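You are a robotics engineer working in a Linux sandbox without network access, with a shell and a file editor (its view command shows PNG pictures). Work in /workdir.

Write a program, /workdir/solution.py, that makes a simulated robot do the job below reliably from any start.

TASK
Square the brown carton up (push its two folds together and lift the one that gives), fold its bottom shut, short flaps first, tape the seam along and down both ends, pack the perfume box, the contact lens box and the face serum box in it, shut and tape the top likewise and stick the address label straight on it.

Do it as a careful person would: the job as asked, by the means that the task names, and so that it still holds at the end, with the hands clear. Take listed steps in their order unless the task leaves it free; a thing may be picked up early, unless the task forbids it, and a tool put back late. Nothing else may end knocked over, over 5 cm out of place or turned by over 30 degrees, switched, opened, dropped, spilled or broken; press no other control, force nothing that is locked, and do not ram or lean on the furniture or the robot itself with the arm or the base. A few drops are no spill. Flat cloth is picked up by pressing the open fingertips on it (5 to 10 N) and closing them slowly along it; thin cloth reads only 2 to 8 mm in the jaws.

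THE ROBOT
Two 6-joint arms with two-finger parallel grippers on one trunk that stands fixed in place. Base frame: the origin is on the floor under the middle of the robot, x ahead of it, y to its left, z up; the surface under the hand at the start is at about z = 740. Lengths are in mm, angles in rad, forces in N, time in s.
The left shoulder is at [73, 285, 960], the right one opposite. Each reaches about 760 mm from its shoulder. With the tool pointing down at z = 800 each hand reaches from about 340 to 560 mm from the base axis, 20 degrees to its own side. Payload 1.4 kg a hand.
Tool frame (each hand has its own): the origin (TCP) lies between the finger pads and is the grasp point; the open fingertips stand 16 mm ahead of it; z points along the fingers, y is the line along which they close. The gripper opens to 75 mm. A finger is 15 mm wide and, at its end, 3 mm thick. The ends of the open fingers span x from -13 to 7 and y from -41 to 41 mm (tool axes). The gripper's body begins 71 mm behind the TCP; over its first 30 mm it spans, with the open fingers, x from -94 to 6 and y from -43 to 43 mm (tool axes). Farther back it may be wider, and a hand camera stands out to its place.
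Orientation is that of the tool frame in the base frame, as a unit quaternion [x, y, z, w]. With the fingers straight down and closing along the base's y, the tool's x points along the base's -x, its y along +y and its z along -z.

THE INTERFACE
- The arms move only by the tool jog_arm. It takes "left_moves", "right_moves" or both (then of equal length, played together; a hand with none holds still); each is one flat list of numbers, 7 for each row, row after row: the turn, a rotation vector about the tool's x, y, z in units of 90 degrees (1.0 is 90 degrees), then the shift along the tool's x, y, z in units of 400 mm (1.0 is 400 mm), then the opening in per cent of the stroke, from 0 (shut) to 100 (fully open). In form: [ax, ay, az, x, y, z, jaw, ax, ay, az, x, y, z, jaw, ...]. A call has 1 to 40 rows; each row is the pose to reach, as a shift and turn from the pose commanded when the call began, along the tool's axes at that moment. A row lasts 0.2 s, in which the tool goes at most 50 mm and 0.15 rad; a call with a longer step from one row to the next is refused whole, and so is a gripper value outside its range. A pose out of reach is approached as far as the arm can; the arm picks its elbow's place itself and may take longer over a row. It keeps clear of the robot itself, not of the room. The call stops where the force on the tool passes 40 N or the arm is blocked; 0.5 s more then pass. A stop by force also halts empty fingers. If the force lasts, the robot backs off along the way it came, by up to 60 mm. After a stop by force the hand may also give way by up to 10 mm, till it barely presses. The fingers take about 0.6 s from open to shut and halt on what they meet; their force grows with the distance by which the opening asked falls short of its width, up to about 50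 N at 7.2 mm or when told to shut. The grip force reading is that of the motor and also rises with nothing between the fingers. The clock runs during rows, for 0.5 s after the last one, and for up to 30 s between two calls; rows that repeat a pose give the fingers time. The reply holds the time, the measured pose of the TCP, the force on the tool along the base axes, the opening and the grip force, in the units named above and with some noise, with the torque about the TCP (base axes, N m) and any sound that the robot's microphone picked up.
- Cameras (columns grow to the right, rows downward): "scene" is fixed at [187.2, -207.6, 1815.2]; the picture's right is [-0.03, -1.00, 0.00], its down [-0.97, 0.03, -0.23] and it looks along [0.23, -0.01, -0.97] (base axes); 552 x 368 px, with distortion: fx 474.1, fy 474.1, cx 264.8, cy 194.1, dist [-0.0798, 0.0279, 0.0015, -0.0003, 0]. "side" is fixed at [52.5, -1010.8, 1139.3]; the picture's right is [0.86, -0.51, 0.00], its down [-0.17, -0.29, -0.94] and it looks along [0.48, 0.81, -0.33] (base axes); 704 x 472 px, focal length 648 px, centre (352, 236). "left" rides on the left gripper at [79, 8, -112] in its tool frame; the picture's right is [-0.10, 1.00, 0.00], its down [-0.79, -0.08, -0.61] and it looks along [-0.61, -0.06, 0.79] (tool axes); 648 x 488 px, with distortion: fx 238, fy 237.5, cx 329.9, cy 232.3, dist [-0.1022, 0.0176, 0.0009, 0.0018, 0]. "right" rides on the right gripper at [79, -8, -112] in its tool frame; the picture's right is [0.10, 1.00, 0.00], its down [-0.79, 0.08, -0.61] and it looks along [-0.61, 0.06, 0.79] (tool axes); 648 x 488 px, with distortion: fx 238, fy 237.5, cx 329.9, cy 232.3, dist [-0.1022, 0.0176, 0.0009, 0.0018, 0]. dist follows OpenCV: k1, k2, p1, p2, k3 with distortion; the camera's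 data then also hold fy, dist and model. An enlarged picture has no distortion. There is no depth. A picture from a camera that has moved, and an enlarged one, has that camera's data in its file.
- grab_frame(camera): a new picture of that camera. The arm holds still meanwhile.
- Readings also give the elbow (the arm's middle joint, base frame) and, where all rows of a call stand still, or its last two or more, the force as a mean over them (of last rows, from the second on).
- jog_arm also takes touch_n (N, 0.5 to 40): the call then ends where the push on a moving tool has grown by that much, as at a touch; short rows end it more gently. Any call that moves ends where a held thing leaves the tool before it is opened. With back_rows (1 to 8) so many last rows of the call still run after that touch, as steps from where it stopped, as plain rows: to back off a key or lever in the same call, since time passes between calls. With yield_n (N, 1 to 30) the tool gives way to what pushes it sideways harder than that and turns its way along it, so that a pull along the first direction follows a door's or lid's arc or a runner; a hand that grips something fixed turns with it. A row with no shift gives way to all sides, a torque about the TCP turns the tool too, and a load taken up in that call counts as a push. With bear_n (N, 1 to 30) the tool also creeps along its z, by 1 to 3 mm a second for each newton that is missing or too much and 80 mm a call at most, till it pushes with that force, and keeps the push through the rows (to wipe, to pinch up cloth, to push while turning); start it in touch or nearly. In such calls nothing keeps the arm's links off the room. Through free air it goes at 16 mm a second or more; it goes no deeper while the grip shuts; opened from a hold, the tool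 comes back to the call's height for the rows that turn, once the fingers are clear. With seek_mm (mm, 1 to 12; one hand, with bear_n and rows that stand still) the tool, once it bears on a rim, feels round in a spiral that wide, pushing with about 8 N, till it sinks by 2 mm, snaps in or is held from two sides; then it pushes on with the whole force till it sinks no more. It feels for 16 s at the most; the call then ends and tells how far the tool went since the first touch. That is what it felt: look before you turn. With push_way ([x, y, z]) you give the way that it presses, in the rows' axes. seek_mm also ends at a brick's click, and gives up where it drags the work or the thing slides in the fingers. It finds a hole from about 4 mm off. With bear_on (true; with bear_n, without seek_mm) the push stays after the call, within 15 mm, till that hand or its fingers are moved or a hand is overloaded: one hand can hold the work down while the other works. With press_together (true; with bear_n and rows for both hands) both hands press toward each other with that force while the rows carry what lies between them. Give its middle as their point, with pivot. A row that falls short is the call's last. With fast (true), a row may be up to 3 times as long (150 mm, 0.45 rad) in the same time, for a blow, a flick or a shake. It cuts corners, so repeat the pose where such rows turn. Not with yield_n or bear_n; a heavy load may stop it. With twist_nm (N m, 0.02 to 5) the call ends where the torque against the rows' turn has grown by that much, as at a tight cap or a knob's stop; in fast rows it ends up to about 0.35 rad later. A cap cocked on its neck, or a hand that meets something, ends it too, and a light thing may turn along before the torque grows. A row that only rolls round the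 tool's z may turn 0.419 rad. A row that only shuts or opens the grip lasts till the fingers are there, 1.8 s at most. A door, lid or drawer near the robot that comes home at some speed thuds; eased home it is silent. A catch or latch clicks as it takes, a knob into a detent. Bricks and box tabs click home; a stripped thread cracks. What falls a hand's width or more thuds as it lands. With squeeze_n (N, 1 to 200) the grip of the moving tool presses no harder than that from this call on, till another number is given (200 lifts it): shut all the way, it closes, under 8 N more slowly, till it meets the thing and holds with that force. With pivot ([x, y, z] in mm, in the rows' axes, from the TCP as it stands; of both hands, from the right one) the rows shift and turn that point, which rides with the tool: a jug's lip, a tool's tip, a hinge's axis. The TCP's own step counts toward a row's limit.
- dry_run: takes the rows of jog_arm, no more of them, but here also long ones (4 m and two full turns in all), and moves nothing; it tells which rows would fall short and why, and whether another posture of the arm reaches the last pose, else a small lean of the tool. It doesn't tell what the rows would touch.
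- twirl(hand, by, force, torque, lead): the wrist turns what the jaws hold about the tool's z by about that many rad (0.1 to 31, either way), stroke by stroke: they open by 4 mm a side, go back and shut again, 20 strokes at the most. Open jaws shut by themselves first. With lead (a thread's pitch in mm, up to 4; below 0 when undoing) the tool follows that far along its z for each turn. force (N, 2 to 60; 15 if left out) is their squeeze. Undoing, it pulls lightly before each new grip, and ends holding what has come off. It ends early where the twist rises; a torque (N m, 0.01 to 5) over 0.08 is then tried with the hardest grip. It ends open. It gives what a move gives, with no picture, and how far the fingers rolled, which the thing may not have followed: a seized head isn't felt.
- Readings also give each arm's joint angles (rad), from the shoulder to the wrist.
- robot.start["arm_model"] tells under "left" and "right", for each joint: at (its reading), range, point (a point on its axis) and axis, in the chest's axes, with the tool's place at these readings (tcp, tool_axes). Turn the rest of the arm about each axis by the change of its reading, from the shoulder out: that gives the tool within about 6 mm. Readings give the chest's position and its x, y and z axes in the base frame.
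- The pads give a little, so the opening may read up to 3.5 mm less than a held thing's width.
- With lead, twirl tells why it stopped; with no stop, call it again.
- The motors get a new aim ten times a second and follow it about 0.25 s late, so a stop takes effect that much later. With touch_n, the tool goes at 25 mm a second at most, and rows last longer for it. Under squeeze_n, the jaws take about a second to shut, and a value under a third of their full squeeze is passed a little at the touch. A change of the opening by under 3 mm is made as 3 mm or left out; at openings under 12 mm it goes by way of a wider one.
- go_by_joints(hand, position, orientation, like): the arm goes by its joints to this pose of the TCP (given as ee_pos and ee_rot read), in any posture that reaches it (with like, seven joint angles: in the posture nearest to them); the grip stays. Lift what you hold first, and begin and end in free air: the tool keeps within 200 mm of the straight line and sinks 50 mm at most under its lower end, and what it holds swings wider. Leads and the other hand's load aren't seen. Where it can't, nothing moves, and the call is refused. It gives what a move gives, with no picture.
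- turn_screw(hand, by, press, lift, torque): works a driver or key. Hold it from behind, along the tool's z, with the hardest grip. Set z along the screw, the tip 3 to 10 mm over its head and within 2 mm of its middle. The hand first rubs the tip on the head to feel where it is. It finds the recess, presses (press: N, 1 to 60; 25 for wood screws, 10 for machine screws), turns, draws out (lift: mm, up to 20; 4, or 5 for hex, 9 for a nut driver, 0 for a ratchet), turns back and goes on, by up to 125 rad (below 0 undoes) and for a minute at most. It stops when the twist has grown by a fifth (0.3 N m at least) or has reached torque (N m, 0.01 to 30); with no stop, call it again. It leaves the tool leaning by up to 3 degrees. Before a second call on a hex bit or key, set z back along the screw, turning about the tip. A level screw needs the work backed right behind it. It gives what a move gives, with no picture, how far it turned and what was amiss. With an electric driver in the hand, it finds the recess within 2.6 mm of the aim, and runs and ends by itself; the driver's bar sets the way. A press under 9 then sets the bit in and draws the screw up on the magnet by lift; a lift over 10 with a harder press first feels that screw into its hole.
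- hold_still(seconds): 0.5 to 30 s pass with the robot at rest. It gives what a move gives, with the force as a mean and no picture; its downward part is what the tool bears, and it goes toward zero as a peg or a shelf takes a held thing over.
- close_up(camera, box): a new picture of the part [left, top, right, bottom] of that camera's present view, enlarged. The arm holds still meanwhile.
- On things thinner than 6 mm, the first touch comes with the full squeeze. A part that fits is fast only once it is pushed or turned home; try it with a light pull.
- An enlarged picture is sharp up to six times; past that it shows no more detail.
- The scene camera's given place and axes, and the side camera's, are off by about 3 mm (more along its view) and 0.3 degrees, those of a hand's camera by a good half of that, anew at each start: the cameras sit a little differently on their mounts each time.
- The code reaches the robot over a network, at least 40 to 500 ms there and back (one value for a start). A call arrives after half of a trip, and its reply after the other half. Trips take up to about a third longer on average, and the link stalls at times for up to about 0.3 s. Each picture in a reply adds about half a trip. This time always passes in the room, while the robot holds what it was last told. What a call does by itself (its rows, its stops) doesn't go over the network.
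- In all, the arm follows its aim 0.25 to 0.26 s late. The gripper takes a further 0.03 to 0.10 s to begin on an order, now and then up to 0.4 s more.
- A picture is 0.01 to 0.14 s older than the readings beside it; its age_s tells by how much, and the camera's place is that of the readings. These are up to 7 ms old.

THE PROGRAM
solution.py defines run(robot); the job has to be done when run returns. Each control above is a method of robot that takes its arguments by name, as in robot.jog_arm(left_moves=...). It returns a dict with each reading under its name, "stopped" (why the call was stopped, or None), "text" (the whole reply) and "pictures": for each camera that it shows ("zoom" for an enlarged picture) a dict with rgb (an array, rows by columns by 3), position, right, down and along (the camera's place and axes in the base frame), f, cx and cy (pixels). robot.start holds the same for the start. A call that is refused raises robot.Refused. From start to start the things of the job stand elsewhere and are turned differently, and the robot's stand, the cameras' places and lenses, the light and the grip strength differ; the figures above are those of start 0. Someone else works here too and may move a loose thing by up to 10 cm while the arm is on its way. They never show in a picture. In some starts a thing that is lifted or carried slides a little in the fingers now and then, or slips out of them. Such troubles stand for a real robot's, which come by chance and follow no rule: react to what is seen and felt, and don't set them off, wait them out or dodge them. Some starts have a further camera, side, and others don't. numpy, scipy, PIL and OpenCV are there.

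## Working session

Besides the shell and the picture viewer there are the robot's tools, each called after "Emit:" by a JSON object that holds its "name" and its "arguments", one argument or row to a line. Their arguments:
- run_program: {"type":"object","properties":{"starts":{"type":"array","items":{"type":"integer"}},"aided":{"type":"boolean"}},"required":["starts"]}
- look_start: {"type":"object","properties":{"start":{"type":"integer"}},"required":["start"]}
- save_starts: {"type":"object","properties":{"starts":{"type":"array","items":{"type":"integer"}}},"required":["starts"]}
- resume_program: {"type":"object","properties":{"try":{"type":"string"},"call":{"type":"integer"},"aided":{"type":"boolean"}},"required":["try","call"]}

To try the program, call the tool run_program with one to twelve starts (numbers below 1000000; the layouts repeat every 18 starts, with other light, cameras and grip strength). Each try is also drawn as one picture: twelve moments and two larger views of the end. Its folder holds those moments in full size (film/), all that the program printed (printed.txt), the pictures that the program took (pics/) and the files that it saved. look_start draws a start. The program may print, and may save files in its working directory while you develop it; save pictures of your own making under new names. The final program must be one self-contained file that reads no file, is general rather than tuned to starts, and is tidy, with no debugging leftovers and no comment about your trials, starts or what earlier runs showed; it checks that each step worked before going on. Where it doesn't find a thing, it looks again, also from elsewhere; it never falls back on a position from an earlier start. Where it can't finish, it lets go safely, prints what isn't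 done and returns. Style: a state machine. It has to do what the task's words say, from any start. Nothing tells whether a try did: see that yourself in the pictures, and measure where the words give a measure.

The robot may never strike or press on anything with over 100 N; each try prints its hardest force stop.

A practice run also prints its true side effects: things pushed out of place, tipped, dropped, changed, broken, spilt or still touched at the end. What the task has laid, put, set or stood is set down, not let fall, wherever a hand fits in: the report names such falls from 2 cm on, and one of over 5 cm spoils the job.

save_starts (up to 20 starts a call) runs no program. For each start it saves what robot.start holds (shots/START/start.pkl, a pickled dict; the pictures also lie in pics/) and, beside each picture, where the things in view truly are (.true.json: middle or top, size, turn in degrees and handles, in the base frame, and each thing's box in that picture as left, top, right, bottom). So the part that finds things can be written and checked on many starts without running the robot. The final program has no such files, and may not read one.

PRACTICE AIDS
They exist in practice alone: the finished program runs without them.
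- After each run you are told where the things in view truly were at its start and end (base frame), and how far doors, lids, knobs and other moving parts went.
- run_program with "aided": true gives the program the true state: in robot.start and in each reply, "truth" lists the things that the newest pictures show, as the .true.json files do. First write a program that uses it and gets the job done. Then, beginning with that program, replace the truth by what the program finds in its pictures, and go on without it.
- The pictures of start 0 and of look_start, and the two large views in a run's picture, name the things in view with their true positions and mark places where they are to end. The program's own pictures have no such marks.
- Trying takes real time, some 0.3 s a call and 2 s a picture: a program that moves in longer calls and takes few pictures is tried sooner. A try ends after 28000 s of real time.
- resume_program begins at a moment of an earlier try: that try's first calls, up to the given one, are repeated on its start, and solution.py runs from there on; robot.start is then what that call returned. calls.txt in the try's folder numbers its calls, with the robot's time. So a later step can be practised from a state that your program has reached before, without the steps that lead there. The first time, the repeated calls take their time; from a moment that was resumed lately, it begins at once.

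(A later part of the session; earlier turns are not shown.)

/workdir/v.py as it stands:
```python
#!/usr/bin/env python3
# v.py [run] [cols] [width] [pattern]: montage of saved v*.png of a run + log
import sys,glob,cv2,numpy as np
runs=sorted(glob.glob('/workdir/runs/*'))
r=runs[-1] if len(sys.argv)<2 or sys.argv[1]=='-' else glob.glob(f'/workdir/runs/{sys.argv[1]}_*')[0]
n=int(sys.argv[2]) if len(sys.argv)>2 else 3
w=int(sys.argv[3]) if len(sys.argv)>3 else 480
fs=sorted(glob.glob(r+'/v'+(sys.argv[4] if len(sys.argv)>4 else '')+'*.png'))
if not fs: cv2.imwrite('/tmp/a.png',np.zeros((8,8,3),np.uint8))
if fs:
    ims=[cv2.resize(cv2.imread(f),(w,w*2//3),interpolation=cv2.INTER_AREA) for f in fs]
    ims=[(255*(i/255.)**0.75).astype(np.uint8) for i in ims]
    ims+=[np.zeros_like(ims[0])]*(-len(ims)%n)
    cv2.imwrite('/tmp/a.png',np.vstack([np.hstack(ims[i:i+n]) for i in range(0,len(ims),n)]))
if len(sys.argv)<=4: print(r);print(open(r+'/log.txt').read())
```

Emit:
{"name": "resume_program", "arguments": {
  "try": "041_start8",
  "call": 349,
  "aided": true
}}

```text
start 8: the program ran to its end; ended at 552 s after 88 calls; force stops 0; side effects: lp gun is still touched; picture: runs/045_start8/film.png
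truly, at the start (base frame, mm): brown carton middle [340.0, -108.0, 742.0], turned -79.0 degrees; perfume box middle [357.0, 194.0, 758.0], turned 119.0 degrees; brown carton inside top [296.0, -117.0, 818.0], turned -79.0 degrees; contact lens box middle [272.0, 184.0, 753.0], turned 95.0 degrees; face serum box middle [526.0, 264.0, 757.0], turned -100.0 degrees; address label middle [535.0, 101.0, 815.0], turned -118.0 degrees; brown carton left wall middle [334.0, -79.0, 748.0], turned to 2.0 degrees (shut 90.0, open 0.0); brown carton left bottom flap middle [251.0, -96.0, 748.0], turned to 0.0 degrees (shut 90.0, open 0.0); brown carton front bottom flap middle [253.0, -126.0, 742.0], turned to 0.0 degrees (shut 90.0, open 0.0); brown carton left top flap middle [417.0, -62.0, 748.0], turned to 0.0 degrees (shut 90.0, open 0.0); brown carton back wall middle [370.0, -255.0, 751.0], turned to 178.0 degrees (shut 90.0, open 0.0); brown carton front top flap middle [427.0, -91.0, 742.0], turned to 0.0 degrees (shut 90.0, open 0.0); brown carton back bottom flap middle [283.0, -273.0, 751.0], turned to 0.0 degrees (shut 90.0, open 0.0); brown carton right wall middle [376.0, -285.0, 744.0], turned to 2.0 degrees (shut 90.0, open 0.0); brown carton right bottom flap middle [293.0, -302.0, 744.0], turned to -0.0 degrees (shut 90.0, open 0.0); brown carton back top flap middle [457.0, -238.0, 751.0], turned to 0.0 degrees (shut 90.0, open 0.0)
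truly, at the end (base frame, mm): brown carton middle [305.0, -198.0, 866.0], turned -49.0 degrees; perfume box middle [357.0, 194.0, 758.0], turned 119.0 degrees; brown carton inside top [363.0, -148.0, 910.0], turned -49.0 degrees; contact lens box middle [272.0, 184.0, 753.0], turned 95.0 degrees; face serum box middle [526.0, 264.0, 757.0], turned -100.0 degrees; address label middle [535.0, 101.0, 815.0], turned -118.0 degrees; red tape gun middle [486.0, -301.0, 1127.0], turned 152.0 degrees; brown carton left wall middle [295.0, -69.0, 866.0], turned to 88.6 degrees (shut 90.0, open 0.0); brown carton left bottom flap middle [319.0, -98.0, 912.0], turned to 90.3 degrees (shut 90.0, open 0.0); brown carton left top flap middle [295.0, -69.0, 781.0], turned to -0.1 degrees (shut 90.0, open 0.0); brown carton back bottom flap middle [395.0, -126.0, 916.0], turned to 90.3 degrees (shut 90.0, open 0.0); brown carton front bottom flap middle [334.0, -173.0, 916.0], turned to 90.3 degrees (shut 90.0, open 0.0); brown carton back wall middle [424.0, -100.0, 866.0], turned to 91.4 degrees (shut 90.0, open 0.0); brown carton right bottom flap middle [410.0, -201.0, 912.0], turned to 90.6 degrees (shut 90.0, open 0.0); brown carton back top flap middle [428.0, -97.0, 777.0], turned to -8.6 degrees (shut 90.0, open 0.0); brown carton front top flap middle [310.0, -195.0, 777.0], turned to 9.0 degrees (shut 90.0, open 0.0)
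truly, parts that move: brown carton left wall turns from 90 (shut) to 0 (open) degrees: 2 at the start, 2 to 88.8 on the way, 88.6 at the end; brown carton left bottom flap turns from 90 (shut) to 0 (open) degrees: 0 at the start, 0 to 90.5 on the way, 90.3 at the end; brown carton front bottom flap turns from 90 (shut) to 0 (open) degrees: 0 at the start, 0 to 90.4 on the way, 90.3 at the end; brown carton left top flap turns from 90 (shut) to 0 (open) degrees: 0 at the start, -0.1 to 0 on the way, -0.1 at the end; brown carton back wall turns from 90 (shut) to 0 (open) degrees: 178 at the start, 91.2 to 178 on the way, 91.4 at the end; brown carton front top flap turns from 90 (shut) to 0 (open) degrees: 0 at the start, 0 to 9 on the way, 9 at the end; brown carton back bottom flap turns from 90 (shut) to 0 (open) degrees: 0 at the start, 0 to 90.4 on the way, 90.3 at the end; brown carton right wall turns from 90 (shut) to 0 (open) degrees: 2 at the start, 2 to 88.8 on the way, 88.6 at the end
CK j 382
CK k 420
CK m 437
```

```bash
cd /workdir && ./v.py - 3 600 | cut -c1-125
```

```text
/workdir/runs/045_start8
start t=0 at [ 360.  -125.5  866.5] x [   6 -100    0] y [   0    0 -100] skew 88 B [45 88 44 88] L [0 0 1 0] e1 rt
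moved t=441.4 at [ 379.2 -148.5  866.5] x [ 64 -77   0] y [   0    0 -100] skew 89 B [45 88 44 88] L [0 0 1 0] e1 rt
grasp margin 4.83051926622947
gripped t=454.1 r tip [ 410.6 -534.1  752.8] dp [ 0.4 -1.9 -0.1] dr [-0.1 -0.1 -0.4] F [-0.8  1.9 -0.2] gap 21.8
lifted t=456.7 r tip [ 400.9 -533.2  834.8] dp [-8.5 -0.8 -7.8] dr [-0.7  2.9 -0.5] F [ 0.5  0.3 -7.1] gap 21.8
lifted r dq [0.  0.3 0.4 0.8 2.6 0.3] tau [ 15 269 180  25  75   4]
weight [0.8 0.5 1.8]
flatten (35, 0) 12
over t=466.7 at [ 377.1 -145.9  866.5] x [ 63 -78   0] y [   0    0 -100] skew 89 B [45 88 44 88] L [0 0 1 0] e1 rt
flat t=473.6 at [ 377.3 -145.6  866.3] x [ 63 -77   0] y [   0    0 -100] skew 89 B [90 90 90 90] L [0 0 1 0] e1 rt
CK j 382
near roller [   0.5 -138.7  -35.4] beta -29 axis [-1. -1.] F [ 3.2  0.9 -1.7] read [-1.8  6.9 -1. ]
near roller [  -0.9 -132.4  -42.5] beta -29 axis [-1. -1.] F [ 3.8  1.1 -1.8] read [-0.4  5.6 -0.5]
   TEXT[385] heard: rip
press roller [   6.1 -115.9  -48.2] beta -29 axis [-2. -2.] F [-4.1  4.3 -0.3] read [0.4 5.  0.8]
   TEXT[386] heard: rip
up roller [   4.  -115.3   -4.2] beta -21 axis [-2. -2.] F [-4.   3.7 -0.2] read [-1.4 10.3 -0.5]
   t=482.8 at [ 376.9 -143.   866.7] x [ 64 -77   0] y [   0    0 -100] skew 89 B [90 90 90 90] L [1 0 1 0] e1 rt bt
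over roller [  -3.1 -114.    30.1] beta -15 axis [-1. -2.] F [ 2.7  0.6 -2.6] read [-0.3  0.5  2.4]
in roller [ -4.4 -77.8  18.8] beta -15 axis [-2. -1.] F [ 2.5  0.8 -2.8] read [-2.   4.7 -2.4]
   TEXT[391] heard: rip
down roller [  3.1 -83.6   7.7] beta -16 axis [-2. -1.] F [-4.8 -1.  -9.3] read [  1.8   2.4 -19.9]
   TEXT[393] heard: rip
s-65 roller [ 10.6 -59.5   6.4] beta -11 axis [-1. -3.] F [-11.2  -2.2  -8.4] read [  0.5   0.1 -20.8]
s-30 roller [ 11.9 -52.    7.3] beta -4 axis [-1. -4.] F [-11.8  -0.8  -6.2] read [ -0.2   3.2 -20.6]
   TEXT[395] heard: rip, rip
s0 roller [  4.8 -23.1   5.1] beta 3 axis [-1. -4.] F [-11.3   1.1  -3.6] read [ -0.4   2.  -13.6]
   t=497.5 at [ 376.8 -142.9  866.4] x [ 64 -76   0] y [   0    0 -100] skew 89 B [90 90 90 90] L [1 0 1 0] e1 rt bt
left off t=499.8 at [ 376.7 -142.9  866.4] x [ 64 -77   0] y [   0    0 -100] skew 89 B [90 90 90 90] L [1 0 1 0] e1 rt bt
pin (0, 58, 45, 45, -45) 22.115263951683882
pin [ 37.3   2.1 -16.7] [  7.9   5.3 -13.3]
   t=507.9 at [ 357.4 -159.   862.9] x [ 64 -77   0] y [   0    0 -100] skew 89 B [90 90 90 90] L [  1   0 -18   0] e1 ft rt
   TEXT[408] heard: rip, rip, rip
s45 roller [-1.8 58.2  6.9] beta 10 axis [-1. -3.] F [-6.6  1.3 -3.1] read [ -1.8   3.7 -12.4]
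   TEXT[409] heard: rip, rip
s95 roller [ -4.8 106.7   5.7] beta 29 axis [-1. -3.] F [-6.4  3.2 -5.8] read [ -2.6  -0.5 -12.4]
ease roller [-11.3 115.9   0.3] beta 31 axis [-2. -1.] F [ 5.2 -2.7 -3.6] read [2.  3.3 3. ]
out roller [ -1.1 133.8  -3.4] beta 40 axis [-2. -2.] F [ 2.8 -1.7 -1.9] read [2.6 5.  2.2]
below roller [ -4.7 120.  -20.3] beta 46 axis [-1. -0.] F [ 2.5 -1.8 -1.4] read [ 0.   1.3 -3.6]
   TEXT[413] heard: rip
press roller [ -0.4 113.5 -14.1] beta 46 axis [ 1. -2.] F [ 0.9 -5.7 -1.4] read [ 0.5 -8.3 -2.3]
   t=524.5 at [ 357.  -159.8  862.8] x [ 65 -76   0] y [   0    0 -100] skew 89 B [90 91 90 90] L [  1   0 -19   0] e1 ft rt
   TEXT[416] heard: rip
tail roller [  0.6 114.4 -55.4] beta 46 axis [ 1. -2.] F [ 1.4 -6.1 -1.7] read [ 1.2 -6.1 -3.3]
   t=527.3 at [ 356.8 -160.   862.9] x [ 64 -76   0] y [   0    0 -100] skew 89 B [90 91 90 90] L [  1   0 -19   0] e1 ft rt
CK k 420
   TEXT[421] heard: snap
b42 roller [ -0.3 114.8 -53.3] beta 38 axis [ 0. -1.] F [-0.9 -4.7 -0.3] read [ 1.5 -9.   1.4]
   t=530.6 at [ 356.9 -160.   862.9] x [ 64 -76   0] y [   0    0 -100] skew 89 B [90 91 90 90] L [  1   0 -19   0] e1 ft rt
away roller [ -1.3 134.7 -34.6] beta 15 axis [ 0. -1.] F [ 2.8 -0.3 -3.9] read [-0.8 -2.1  4.4]
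up roller [ -2.6 132.6  76. ] beta 15 axis [ 0. -1.] F [ 2.6 -0.3 -3.5] read [2.5 1.8 5.1]
free t=536.8 at [ 356.8 -160.1  862.9] x [ 64 -77   0] y [   0    0 -100] skew 89 B [90 91 90 90] L [  1   0 -19   0] e1 ft r
released t=543.7 at [ 364.6 -149.4  865.8] x [ 65 -76   0] y [   0    0 -100] skew 89 B [90 91 90 90] L [ 1  0 -9  0] e1 ft r
   TEXT[432] left hand out of reach, approached as far as the arm can: row 18 (row 18: the arm would meet the robot's body; s
an arm fell short of its way
CK m 437
```

View /tmp/a.png

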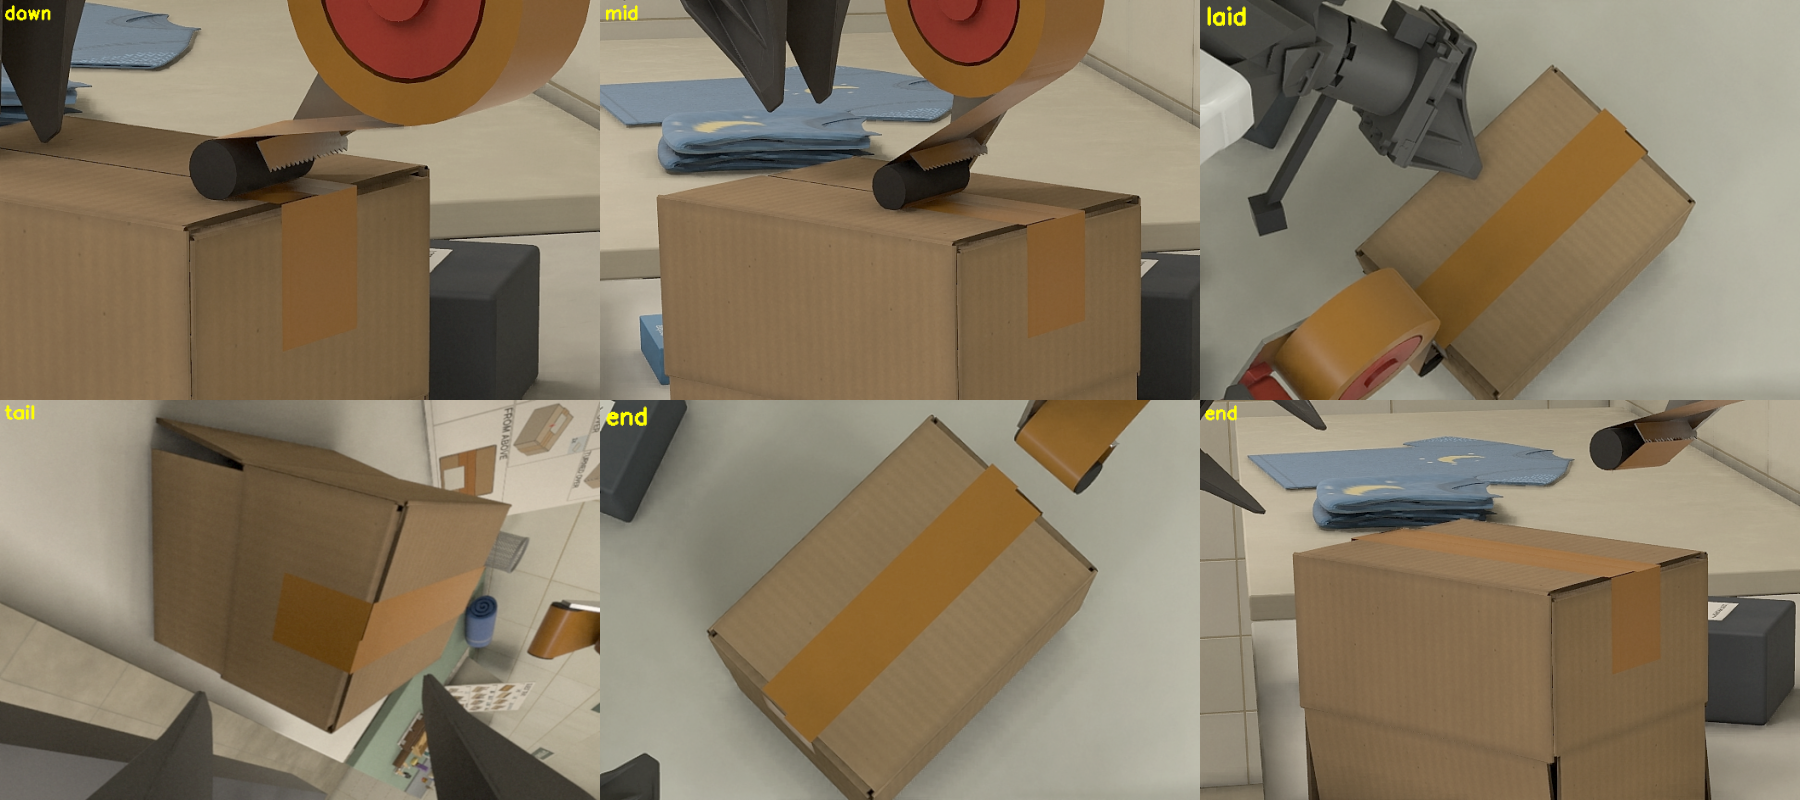

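```bash
cd /workdir; wc -l dev/*.py; cat mk.sh
```

```text
  228 dev/arms.py
   57 dev/body.py
  153 dev/cam.py
   51 dev/carton.py
   64 dev/exp.py
   15 dev/exp0.py
   87 dev/eyes.py
   35 dev/fake.py
   66 dev/flat.py
  126 dev/kin.py
   32 dev/moves.py
   23 dev/off.py
  117 dev/rig.py
  106 dev/rig0.py
   38 dev/x_flip.py
  123 dev/x_fold.py
   78 dev/x_tape.py
 1399 total
#!/bin/bash
cd /workdir; cat dev/kin.py dev/cam.py dev/body.py dev/flat.py dev/carton.py dev/arms.py dev/eyes.py dev/moves.py dev/rig.py dev/x_*.py dev/exp0.py > solution.py; python3 -m py_compile solution.py
```

```bash
cd /workdir; cat dev/kin.py dev/body.py dev/carton.py dev/arms.py
```

```text
import numpy as np
import cv2
from scipy.optimize import least_squares
from scipy.spatial.transform import Rotation as Rot

# ---------------------------------------------------------------- geometry

X, Y, Z = np.eye(3)
DEG = np.pi / 180
LEFT, RIGHT = "left", "right"


def vec(*a):
    return np.array(a, float)


def unit(v):
    v = np.asarray(v, float)
    return v / np.linalg.norm(v)


def wrap(a):
    return (a + np.pi) % (2 * np.pi) - np.pi


def rot(axis, angle):
    return cv2.Rodrigues(unit(axis) * angle)[0]


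def rotvec(R):
    return Rot.from_matrix(R).as_rotvec()


def pose(R, p):
    T = np.eye(4)
    T[:3, :3], T[:3, 3] = R, p
    return T


def inv(T):
    return pose(T[:3, :3].T, -T[:3, :3].T @ T[:3, 3])


def apply(T, p):
    return np.asarray(p, float) @ T[:3, :3].T + T[:3, 3]


def shifted(T, d):
    return pose(T[:3, :3], T[:3, 3] + d)


def turned(T, axis, angle, about):
    R = rot(axis, angle)
    return pose(R @ T[:3, :3], about + R @ (T[:3, 3] - about))


def frame(z, x):
    """Axes with the given z, and x as near to the given one as can be."""
    z = unit(z)
    x = unit(x - z * np.dot(x, z))
    return np.column_stack([x, np.cross(z, x), z])


def blend(A, B, s):
    R = A[:3, :3] @ cv2.Rodrigues(rotvec(A[:3, :3].T @ B[:3, :3]) * s)[0]
    return pose(R, A[:3, 3] + s * (B[:3, 3] - A[:3, 3]))


def apart(A, B):
    """Distance and angle between two poses."""
    c = (np.trace(A[:3, :3].T @ B[:3, :3]) - 1) / 2
    return np.linalg.norm(A[:3, 3] - B[:3, 3]), np.arccos(np.clip(c, -1, 1))


# ---------------------------------------------------------------- arm model

SIDE = {LEFT: 1.0, RIGHT: -1.0}
MOUNT = {LEFT: vec(60, 300, 960), RIGHT: vec(60, -300, 960)}
SHOULDER, UPPER, FORE, WRIST, HAND, OFFSET, BEND = 20.0, 264.0, 252.2, 74.0, 166.3, 44.0, 0.2402
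Q_LOW = vec(-2.583, -1.536, 0.035, -1.536, 0.035, -2.059)
Q_HIGH = vec(3.019, 2.059, 2.96, 1.536, 3.107, 2.059)


def chain(hand, q):
    """Tool pose, joint points and joint axes at the six joint angles q."""
    s = SIDE[hand]
    radial = vec(np.cos(q[0]), -s * np.sin(q[0]), 0)
    normal = vec(-radial[1], radial[0], 0)

    def way(a):
        return radial * np.sin(a) + Z * np.cos(a)

    p1 = MOUNT[hand] + SHOULDER * radial
    p2 = p1 + UPPER * way(q[1])
    p3 = p2 + FORE * way(q[1] + q[2] - BEND)
    pitch = q[1] + q[2] + q[3]
    p4 = p3 + WRIST * way(pitch)
    back = way(pitch + np.pi / 2)
    z = way(pitch) * np.sin(q[4]) - s * normal * np.cos(q[4])
    side = vec(z[1] * back[2] - z[2] * back[1], z[2] * back[0] - z[0] * back[2], z[0] * back[1] - z[1] * back[0])
    x = back * np.cos(q[5]) - s * side * np.sin(q[5])
    y = side * np.cos(q[5]) + s * back * np.sin(q[5])
    T = pose(np.column_stack([x, y, z]), p4 + HAND * z + OFFSET * x)
    return T, np.array([MOUNT[hand], p1, p2, p3, p4, p4]), np.array([-s * Z, normal, normal, normal, -s * back, -s * z])


def solve(hand, T):
    """Joint angles for a tool pose (elbow up), and how far they are from their ends (rad; below 0: out of reach)."""
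    s = SIDE[hand]
    x, z = T[:3, 0], T[:3, 2]
    w = T[:3, 3] - HAND * z - OFFSET * x - MOUNT[hand]
    yaw = np.arctan2(w[1], w[0])
    radial = vec(np.cos(yaw), np.sin(yaw), 0)
    normal = vec(-radial[1], radial[0], 0)
    pitch = np.arctan2(z @ radial, z[2]) % (2 * np.pi)
    r = w @ radial - SHOULDER - WRIST * np.sin(pitch)
    h = w[2] - WRIST * np.cos(pitch)
    c = (r * r + h * h - UPPER ** 2 - FORE ** 2) / (2 * UPPER * FORE)
    elbow = np.arccos(np.clip(c, -1, 1))
    q1 = np.arctan2(r, h) - np.arctan2(FORE * np.sin(elbow), UPPER + FORE * np.cos(elbow))
    q2 = elbow + BEND
    back = radial * np.cos(pitch) - Z * np.sin(pitch)
    q5 = np.arctan2(s * (T[:3, 1] @ back), x @ back)
    q = vec(-s * yaw, q1, q2, wrap(pitch - q1 - q2), np.arccos(np.clip(-s * (z @ normal), -1, 1)), q5)
    stretch = elbow - 0.3 if c < 1 else -0.3 - (c - 1)
    return q, min(np.min(q - Q_LOW), np.min(Q_HIGH - q), stretch)

# ---------------------------------------------------------------- shapes and clearance

TABLE = 740.0
TIP = vec(0, 0, 16)
# Balls (x, y, z, radius) in the tool frame; a finger's y counts from its inner face.
FINGER = np.array([
    (3, 1.5, 14, 2), (-6, 1.5, 14, 2), (2, 3, 0, 4), (-10, 3, 4, 3), (-21, 3, -2, 3), (0, 6, -15, 6), (-17, 5, -16, 6),
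    (-34, 4, -16, 4), (-2, 9, -32, 8), (-22, 8, -33, 9), (-48, 5, -31, 5), (-3, 17, -50, 9), (-25, 12, -50, 11),
    (-48, 8, -49, 9), (-66, 5, -43, 6), (-82, 4, -50, 6), (-98, 3, -53, 6)], float)
PALM = np.array(
    [(x, y, -74, 13) for x in (-6, -31, -57, -83) for y in (-31, 0, 31)]
    + [(-44, 0, z, 31) for z in (-95, -118, -142, -166)] + [(-84, 0, -96, 16)]
    + [(x, 0, -122, 8) for x in (-5, 15, 35, 55)] + [(85, 0, -120, 23)], float)


def hand_balls(gap):
    one = FINGER + vec(0, gap / 2, 0, 0)
    return np.vstack([one, one * vec(1, -1, 1, 1), PALM])


def arm_balls(hand, q):
    _, p, axes = chain(hand, q)
    away = SIDE[hand] * axes[4]
    balls = [np.r_[p[4] + 46 * away, 34], np.r_[(p[3] + p[4]) / 2 + 30 * away, 32], np.r_[p[3], 42]]
    balls += [np.r_[p[2] + s * (p[3] - p[2]), 42] for s in (0, 0.2, 0.4, 0.6, 0.8)]
    return np.array(balls)


def balls_at(hand, T, gap, load=None):
    """The balls of hand, load and arm with the tool at T, in the base frame."""
    b = hand_balls(gap) if load is None else np.vstack([hand_balls(gap), load])
    return np.vstack([np.column_stack([apply(T, b[:, :3]), b[:, 3]]), arm_balls(hand, solve(hand, T)[0])])


def box_distance(T, half, balls):
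    d = np.abs((balls[:, :3] - T[:3, 3]) @ T[:3, :3]) - half
    return np.linalg.norm(np.maximum(d, 0), axis=1) + np.minimum(d.max(1), 0) - balls[:, 3]


def clearance(balls, boxes):
    return min([box_distance(T, half, balls).min() for T, half in boxes], default=999.0)


def ball_clearance(a, b):
    return (np.linalg.norm(a[:, None, :3] - b[None, :, :3], axis=2) - a[:, None, 3] - b[None, :, 3]).min()


def own_clearance(hand, T, balls):
    """How far the hand and wrist stay from their own upper arm."""
    _, p, _ = chain(hand, solve(hand, T)[0])
    return ball_clearance(balls[:-5], np.array([np.r_[p[1] + s * (p[2] - p[1]), 36] for s in (0, 0.2, 0.4, 0.6)]))


def block(x, y, yaw, size, foot=TABLE):
    """An upright box as (pose of its middle, half sizes)."""
    return pose(rot(Z, yaw), (x, y, foot + size[2] / 2)), np.array(size, float) / 2

# ---------------------------------------------------------------- the opened carton

LONG, WIDE, BOARD, FLAP = 210.0, 150.0, 3.6, 76.8
BOTTOM, LID = -1, 1
WALL_HALF, FLAP_HALF = (50.4, 46.8), (102.5, 72.0)
HALF = vec(LONG / 2 + BOARD, WALL_HALF[0] + BOARD / 2, WIDE / 2 + BOARD)


class Carton:
    """Pose and shape. Its frame: origin in the middle, x along the long walls, y toward the lid, z from wall 0 to wall 2.

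    Walls 0 and 2 are the long ones, 1 (at +x) and 3 the short ones. skew is the angle between walls 0 and 3;
    flaps[end][wall] is 0 in line with the wall and 90 degrees when shut.
    """

    def __init__(self, T, skew=np.pi / 2, flaps=None):
        self.T, self.skew = T, skew
        self.flaps = {end: np.zeros(4) if flaps is None else np.array(flaps[end], float) for end in (BOTTOM, LID)}

    def copy(self, T=None):
        return Carton(self.T if T is None else T, self.skew, self.flaps)

    def wall(self, i):
        """The middle of a wall's board, its direction round the carton and its outward normal, in the carton's frame."""
        slant = vec(np.cos(self.skew), 0, np.sin(self.skew))
        along = (X, slant, -X, -slant)[i]
        out = vec(along[2], 0, -along[0])
        middle = (-WIDE / 2 * slant, LONG / 2 * X, WIDE / 2 * slant, -LONG / 2 * X)[i]
        return middle + BOARD / 2 * out, along, out

    def flap(self, end, i, angle=None):
        """The middle of a flap's crease, the crease's direction, the flap's direction and its outer normal."""
        middle, along, out = self.wall(i)
        a = self.flaps[end][i] if angle is None else angle
        return (middle + end * WALL_HALF[i % 2] * Y, along,
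                end * Y * np.cos(a) - out * np.sin(a), out * np.cos(a) + end * Y * np.sin(a))

    def panels(self):
        """Walls, bottom flaps and lid flaps as boxes in the base frame."""
        boxes = []
        for i in range(4):
            middle, along, out = self.wall(i)
            boxes.append((pose(np.column_stack([along, np.cross(out, along), out]), middle),
                          vec((LONG, WIDE)[i % 2] / 2, WALL_HALF[i % 2], BOARD / 2)))
        for end in (BOTTOM, LID):
            for i in range(4):
                crease, along, way, out = self.flap(end, i)
                boxes.append((pose(np.column_stack([along, np.cross(out, along), out]), crease + way * FLAP / 2),
                              vec(FLAP_HALF[i % 2], FLAP / 2, BOARD / 2)))
        return [(self.T @ T, half) for T, half in boxes]

# ---------------------------------------------------------------- moving the arms

HANDS = (LEFT, RIGHT)
OTHER = {LEFT: RIGHT, RIGHT: LEFT}
STROKE = 75.0
STIFFNESS = vec(80, 80, 80, 16, 10, 10) * 1000
BODY = [block(30, 0, 0, (260, 850, 125))] + [block(*MOUNT[h][:2], 0, (104, 92, 250)) for h in HANDS]
TOP = pose(np.eye(3), (900, 0, TABLE - 50)), vec(780, 1500, 50)


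class Trouble(Exception):
    """A step can't go on as planned."""


def down(yaw=0.0, pitch=0.0, roll=0.0):
    """Tool axes pointing down, turned by yaw; the fingers lean outward by pitch and to the left by roll (degrees)."""
    return rot(Z, yaw * DEG) @ rot(Y, -pitch * DEG) @ rot(X, roll * DEG) @ np.diag([-1.0, 1, -1])


def placed(R, point, on_tool=TIP):
    """The tool pose with axes R that puts a point of the tool at a given place."""
    return pose(R, np.asarray(point, float) - R @ np.asarray(on_tool, float))


class Arms:
    """Both arms, in true poses: what the motors read is corrected by each arm's joint offsets and shift."""

    def __init__(self, robot):
        self.robot, self.reading = robot, robot.start
        self.fix = {h: np.zeros(9) for h in HANDS}
        self.sent = {h: self.raw(h) for h in HANDS}
        self.jaw = {h: 100.0 for h in HANDS}
        self.load = {h: None for h in HANDS}
        self.random = np.random.default_rng(0)

    def raw(self, hand):
        return pose(Rot.from_quat(self.reading[hand + "_ee_rot"]).as_matrix(), self.reading[hand + "_ee_pos"])

    def joints(self, hand):
        return np.delete(np.array(self.reading[hand + "_joint angles"], float), 2)

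    def true(self, hand, T, fix=None):
        fix = self.fix[hand] if fix is None else fix
        return shifted(chain(hand, solve(hand, T)[0] + fix[:6])[0], fix[6:])

    def solve(self, hand, T):
        """The motors' angles for a true pose, and their distance from the joints' ends."""
        q, margin = solve(hand, shifted(T, -self.fix[hand][6:]))
        own = q - self.fix[hand][:6]
        return own, min(margin, np.min(own - Q_LOW), np.min(Q_HIGH - own))

    def forward(self, hand, q):
        return shifted(chain(hand, q + self.fix[hand][:6])[0], self.fix[hand][6:])

    def at(self, hand):
        return self.true(hand, self.raw(hand))

    def aim(self, hand):
        return self.true(hand, self.sent[hand])

    def gap(self, hand):
        return float(self.reading[hand + "_finger_gap"])

    def force(self, hand):
        return np.array(self.reading.get(hand + "_mean force", self.reading[hand + "_wrist_force"]), float)

    def balls(self, hand, T=None, gap=None):
        T = self.at(hand) if T is None else T
        return balls_at(hand, T, self.gap(hand) if gap is None else gap, self.load[hand])

    def rest(self, seconds=0.5):
        self.reading = self.robot.hold_still(seconds=seconds)

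    def play(self, paths, jaws=None, **options):
        """Plays true poses as rows. Returns why it was stopped, or None."""
        self.jaw.update(jaws or {})
        count = max(map(len, paths.values()))
        raws = {}
        for hand, path in paths.items():
            solved = [self.solve(hand, T) for T in path]
            if min(margin for _, margin in solved) < 0:
                raise Trouble(f"the {hand} hand can't reach that far")
            raws[hand] = [chain(hand, q)[0] for q, _ in solved]
            raws[hand] += raws[hand][-1:] * (count - len(path))
        for first in range(0, count, 40):
            rows = {}
            for hand, path in raws.items():
                steps = [inv(self.sent[hand]) @ T for T in path[first:first + 40]]
                rows[hand + "_moves"] = [float(v) for D in steps
                                         for v in (*rotvec(D[:3, :3]) / (np.pi / 2), *D[:3, 3] / 400, self.jaw[hand])]
            self.reading = self.robot.jog_arm(**rows, **options)
            stopped, short = self.reading["stopped"], "out of reach" in self.reading["text"]
            for hand, path in raws.items():
                self.sent[hand] = self.raw(hand) if short else path[:first + 40][-1]
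            if stopped:
                self.sent = {h: self.raw(h) for h in HANDS}
            if short:
                raise Trouble("an arm fell short of its way")
            if stopped:
                return stopped
        return None

    def follow(self, ways, speed=150.0, spin=0.5, jaws=None, **options):
        """Takes each hand from its aim through its poses, all in step, setting off and arriving gently."""
        count = max(map(len, ways.values()))
        ways = {h: [self.aim(h)] + list(w) + list(w[-1:]) * (count - len(w)) for h, w in ways.items()}
        times = [0.0]
        for i in range(count):
            need = 1e-4
            for hand, way in ways.items():
                far, turn = apart(way[i], way[i + 1])
                swing = np.abs(self.solve(hand, way[i])[0] - self.solve(hand, way[i + 1])[0]).max()
                need = max(need, far / min(speed, 220), turn / min(spin, 0.65), swing / 0.8)
            times.append(times[-1] + need)
        rows = int(np.ceil(times[-1] / 0.2)) + (1 if times[-1] > 0.4 else 0)
        pace = np.ones(rows)
        pace[[0, -1]] = 0.5
        moments = np.interp(np.cumsum(pace) / pace.sum() * times[-1], times, np.arange(count + 1))
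        legs = np.minimum(moments.astype(int), count - 1)
        paths = {h: [blend(w[i], w[i + 1], m - i) for i, m in zip(legs, moments)] for h, w in ways.items()}
        return self.play(paths, jaws, **options)

    def move(self, hand, *way, **options):
        return self.follow({hand: way}, **options)

    def shift(self, hand, by, **options):
        return self.move(hand, shifted(self.aim(hand), np.asarray(by, float)), **options)

    def grip(self, hand, opening, **options):
        """Opens or shuts the fingers to so many mm."""
        return self.play({hand: [self.aim(hand)]}, {hand: float(np.clip(opening / STROKE * 100, 0, 100))}, **options)

    def settle(self, goals, within=0.6, tries=3):
        """Trims the aims till the hands are read at their goals."""
        for _ in range(tries):
            off = {h: T for h, T in goals.items()
                   if apart(T, self.at(h))[0] > within or apart(T, self.at(h))[1] > within / 100}
            if not off:
                return
            self.follow({h: [T @ inv(self.at(h)) @ self.aim(h)] for h, T in off.items()})

    def levers(self, hand, T, on_tool):
        """Joint torques (N mm) for each newton along the base axes at a point of the tool."""
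        _, points, axes = chain(hand, self.solve(hand, T)[0] + self.fix[hand][:6])
        return np.cross(axes, apply(T, on_tool) - self.fix[hand][6:] - points)

    def exerting(self, hand, T, *pushes):
        """The aim at which the soft arm stands at T while it exerts these (point of the tool, force)."""
        torque = sum(self.levers(hand, T, point) @ force for point, force in pushes)
        return self.forward(hand, self.solve(hand, T)[0] + torque / STIFFNESS)

    def felt(self, hand, on_tool, *known):
        """The force that the tool exerts at a point, besides the known ones, judged by how the joints give way."""
        T = self.at(hand)
        give = self.solve(hand, self.aim(hand))[0] - self.solve(hand, T)[0]
        give -= sum(self.levers(hand, T, point) @ force for point, force in known) / STIFFNESS
        return np.linalg.lstsq(self.levers(hand, T, on_tool) / STIFFNESS[:, None], give, rcond=None)[0]

    def press_through(self, ways, speed=50.0):
        """Leads loaded hands through poses, adding to each pose what the arm has given way so far."""
        for goals in zip(*ways.values()):
            aims = {}
            for hand, T in zip(ways, goals):
                give = self.solve(hand, self.aim(hand))[0] - self.solve(hand, self.at(hand))[0]
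                aims[hand] = [self.forward(hand, self.solve(hand, T)[0] + give)]
            stopped = self.follow(aims, speed)
            if stopped:
                return stopped
        return None

    def room(self, hand, T, boxes, others, gap=None):
        """How far hand, load and arm stay from the boxes, the table, the trunk and the other arm's balls."""
        balls = self.balls(hand, T, gap)
        return min(clearance(balls, boxes + [TOP] + BODY), ball_clearance(balls, others) - 10, own_clearance(hand, T, balls))

    def route(self, hand, goal, boxes, keep=20.0):
        """Poses that lead the hand by its joints to the goal, clear of everything."""
        others = self.balls(OTHER[hand])
        start = self.aim(hand)
        (first, _), (last, margin) = self.solve(hand, start), self.solve(hand, goal)
        if margin < 0:
            raise Trouble(f"the {hand} hand can't reach that far")
        ends = [(T, self.room(hand, T, boxes, others)) for T in (start, goal)]
        if ends[1][1] < 0:
            raise Trouble(f"no room for the {hand} hand there")

        def poses(a, b):
            n = int(np.abs(b - a).max() / 0.05) + 1
            return [self.forward(hand, a + (b - a) * (i + 1) / n) for i in range(n)]

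        def clear(a, b):
            way = poses(a, b)
            for T in way[len(way) // 2::2] + way[::2]:
                need = min([keep] + [room - 2 + 0.15 * apart(T, end)[0] for end, room in ends])
                if self.room(hand, T, boxes, others) < need:
                    return False
            return True

        def lifted(T, q):
            ups = [self.solve(hand, shifted(T, dz * Z + dx * X)) for dz in (60, 130, 210, 300) for dx in (0, -60)]
            return [q] + [up for up, margin in ups if margin > 0.02 and clear(q, up)]

        def length(stops):
            return sum(np.abs(b - a).max() for a, b in zip(stops[:-1], stops[1:]))

        def joined(stops):
            return [T for a, b in zip(stops[:-1], stops[1:]) for T in poses(a, b)]

        if clear(first, last):
            return poses(first, last)
        outs, ins = lifted(start, first), lifted(goal, last)
        for stops in sorted(([first, a, b, last] for a in outs for b in ins), key=length):
            if clear(stops[1], stops[2]):
                return joined(stops)
        for attempt in range(150):
            a, b = outs[self.random.integers(len(outs))], ins[self.random.integers(len(ins))]
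            via = np.clip((a + b) / 2 + self.random.normal(0, 0.25 + attempt / 200, 6), Q_LOW + 0.15, Q_HIGH - 0.15)
            same = np.abs(self.solve(hand, self.forward(hand, via))[0] - via).max() < 1e-3
            way = joined([first, a, via, b, last]) if same and clear(a, via) and clear(via, b) else None
            if way and min(self.solve(hand, T)[1] for T in way) > 0:
                return way
        raise Trouble(f"no clear way for the {hand} hand")

    def travel(self, hand, goal, boxes, keep=20.0, speed=220.0, spin=0.65, jaws=None):
        stopped = self.follow({hand: self.route(hand, goal, boxes, keep)}, speed, spin, jaws)
        if stopped:
            raise Trouble(f"the {hand} hand was stopped on its way: {stopped}")
```

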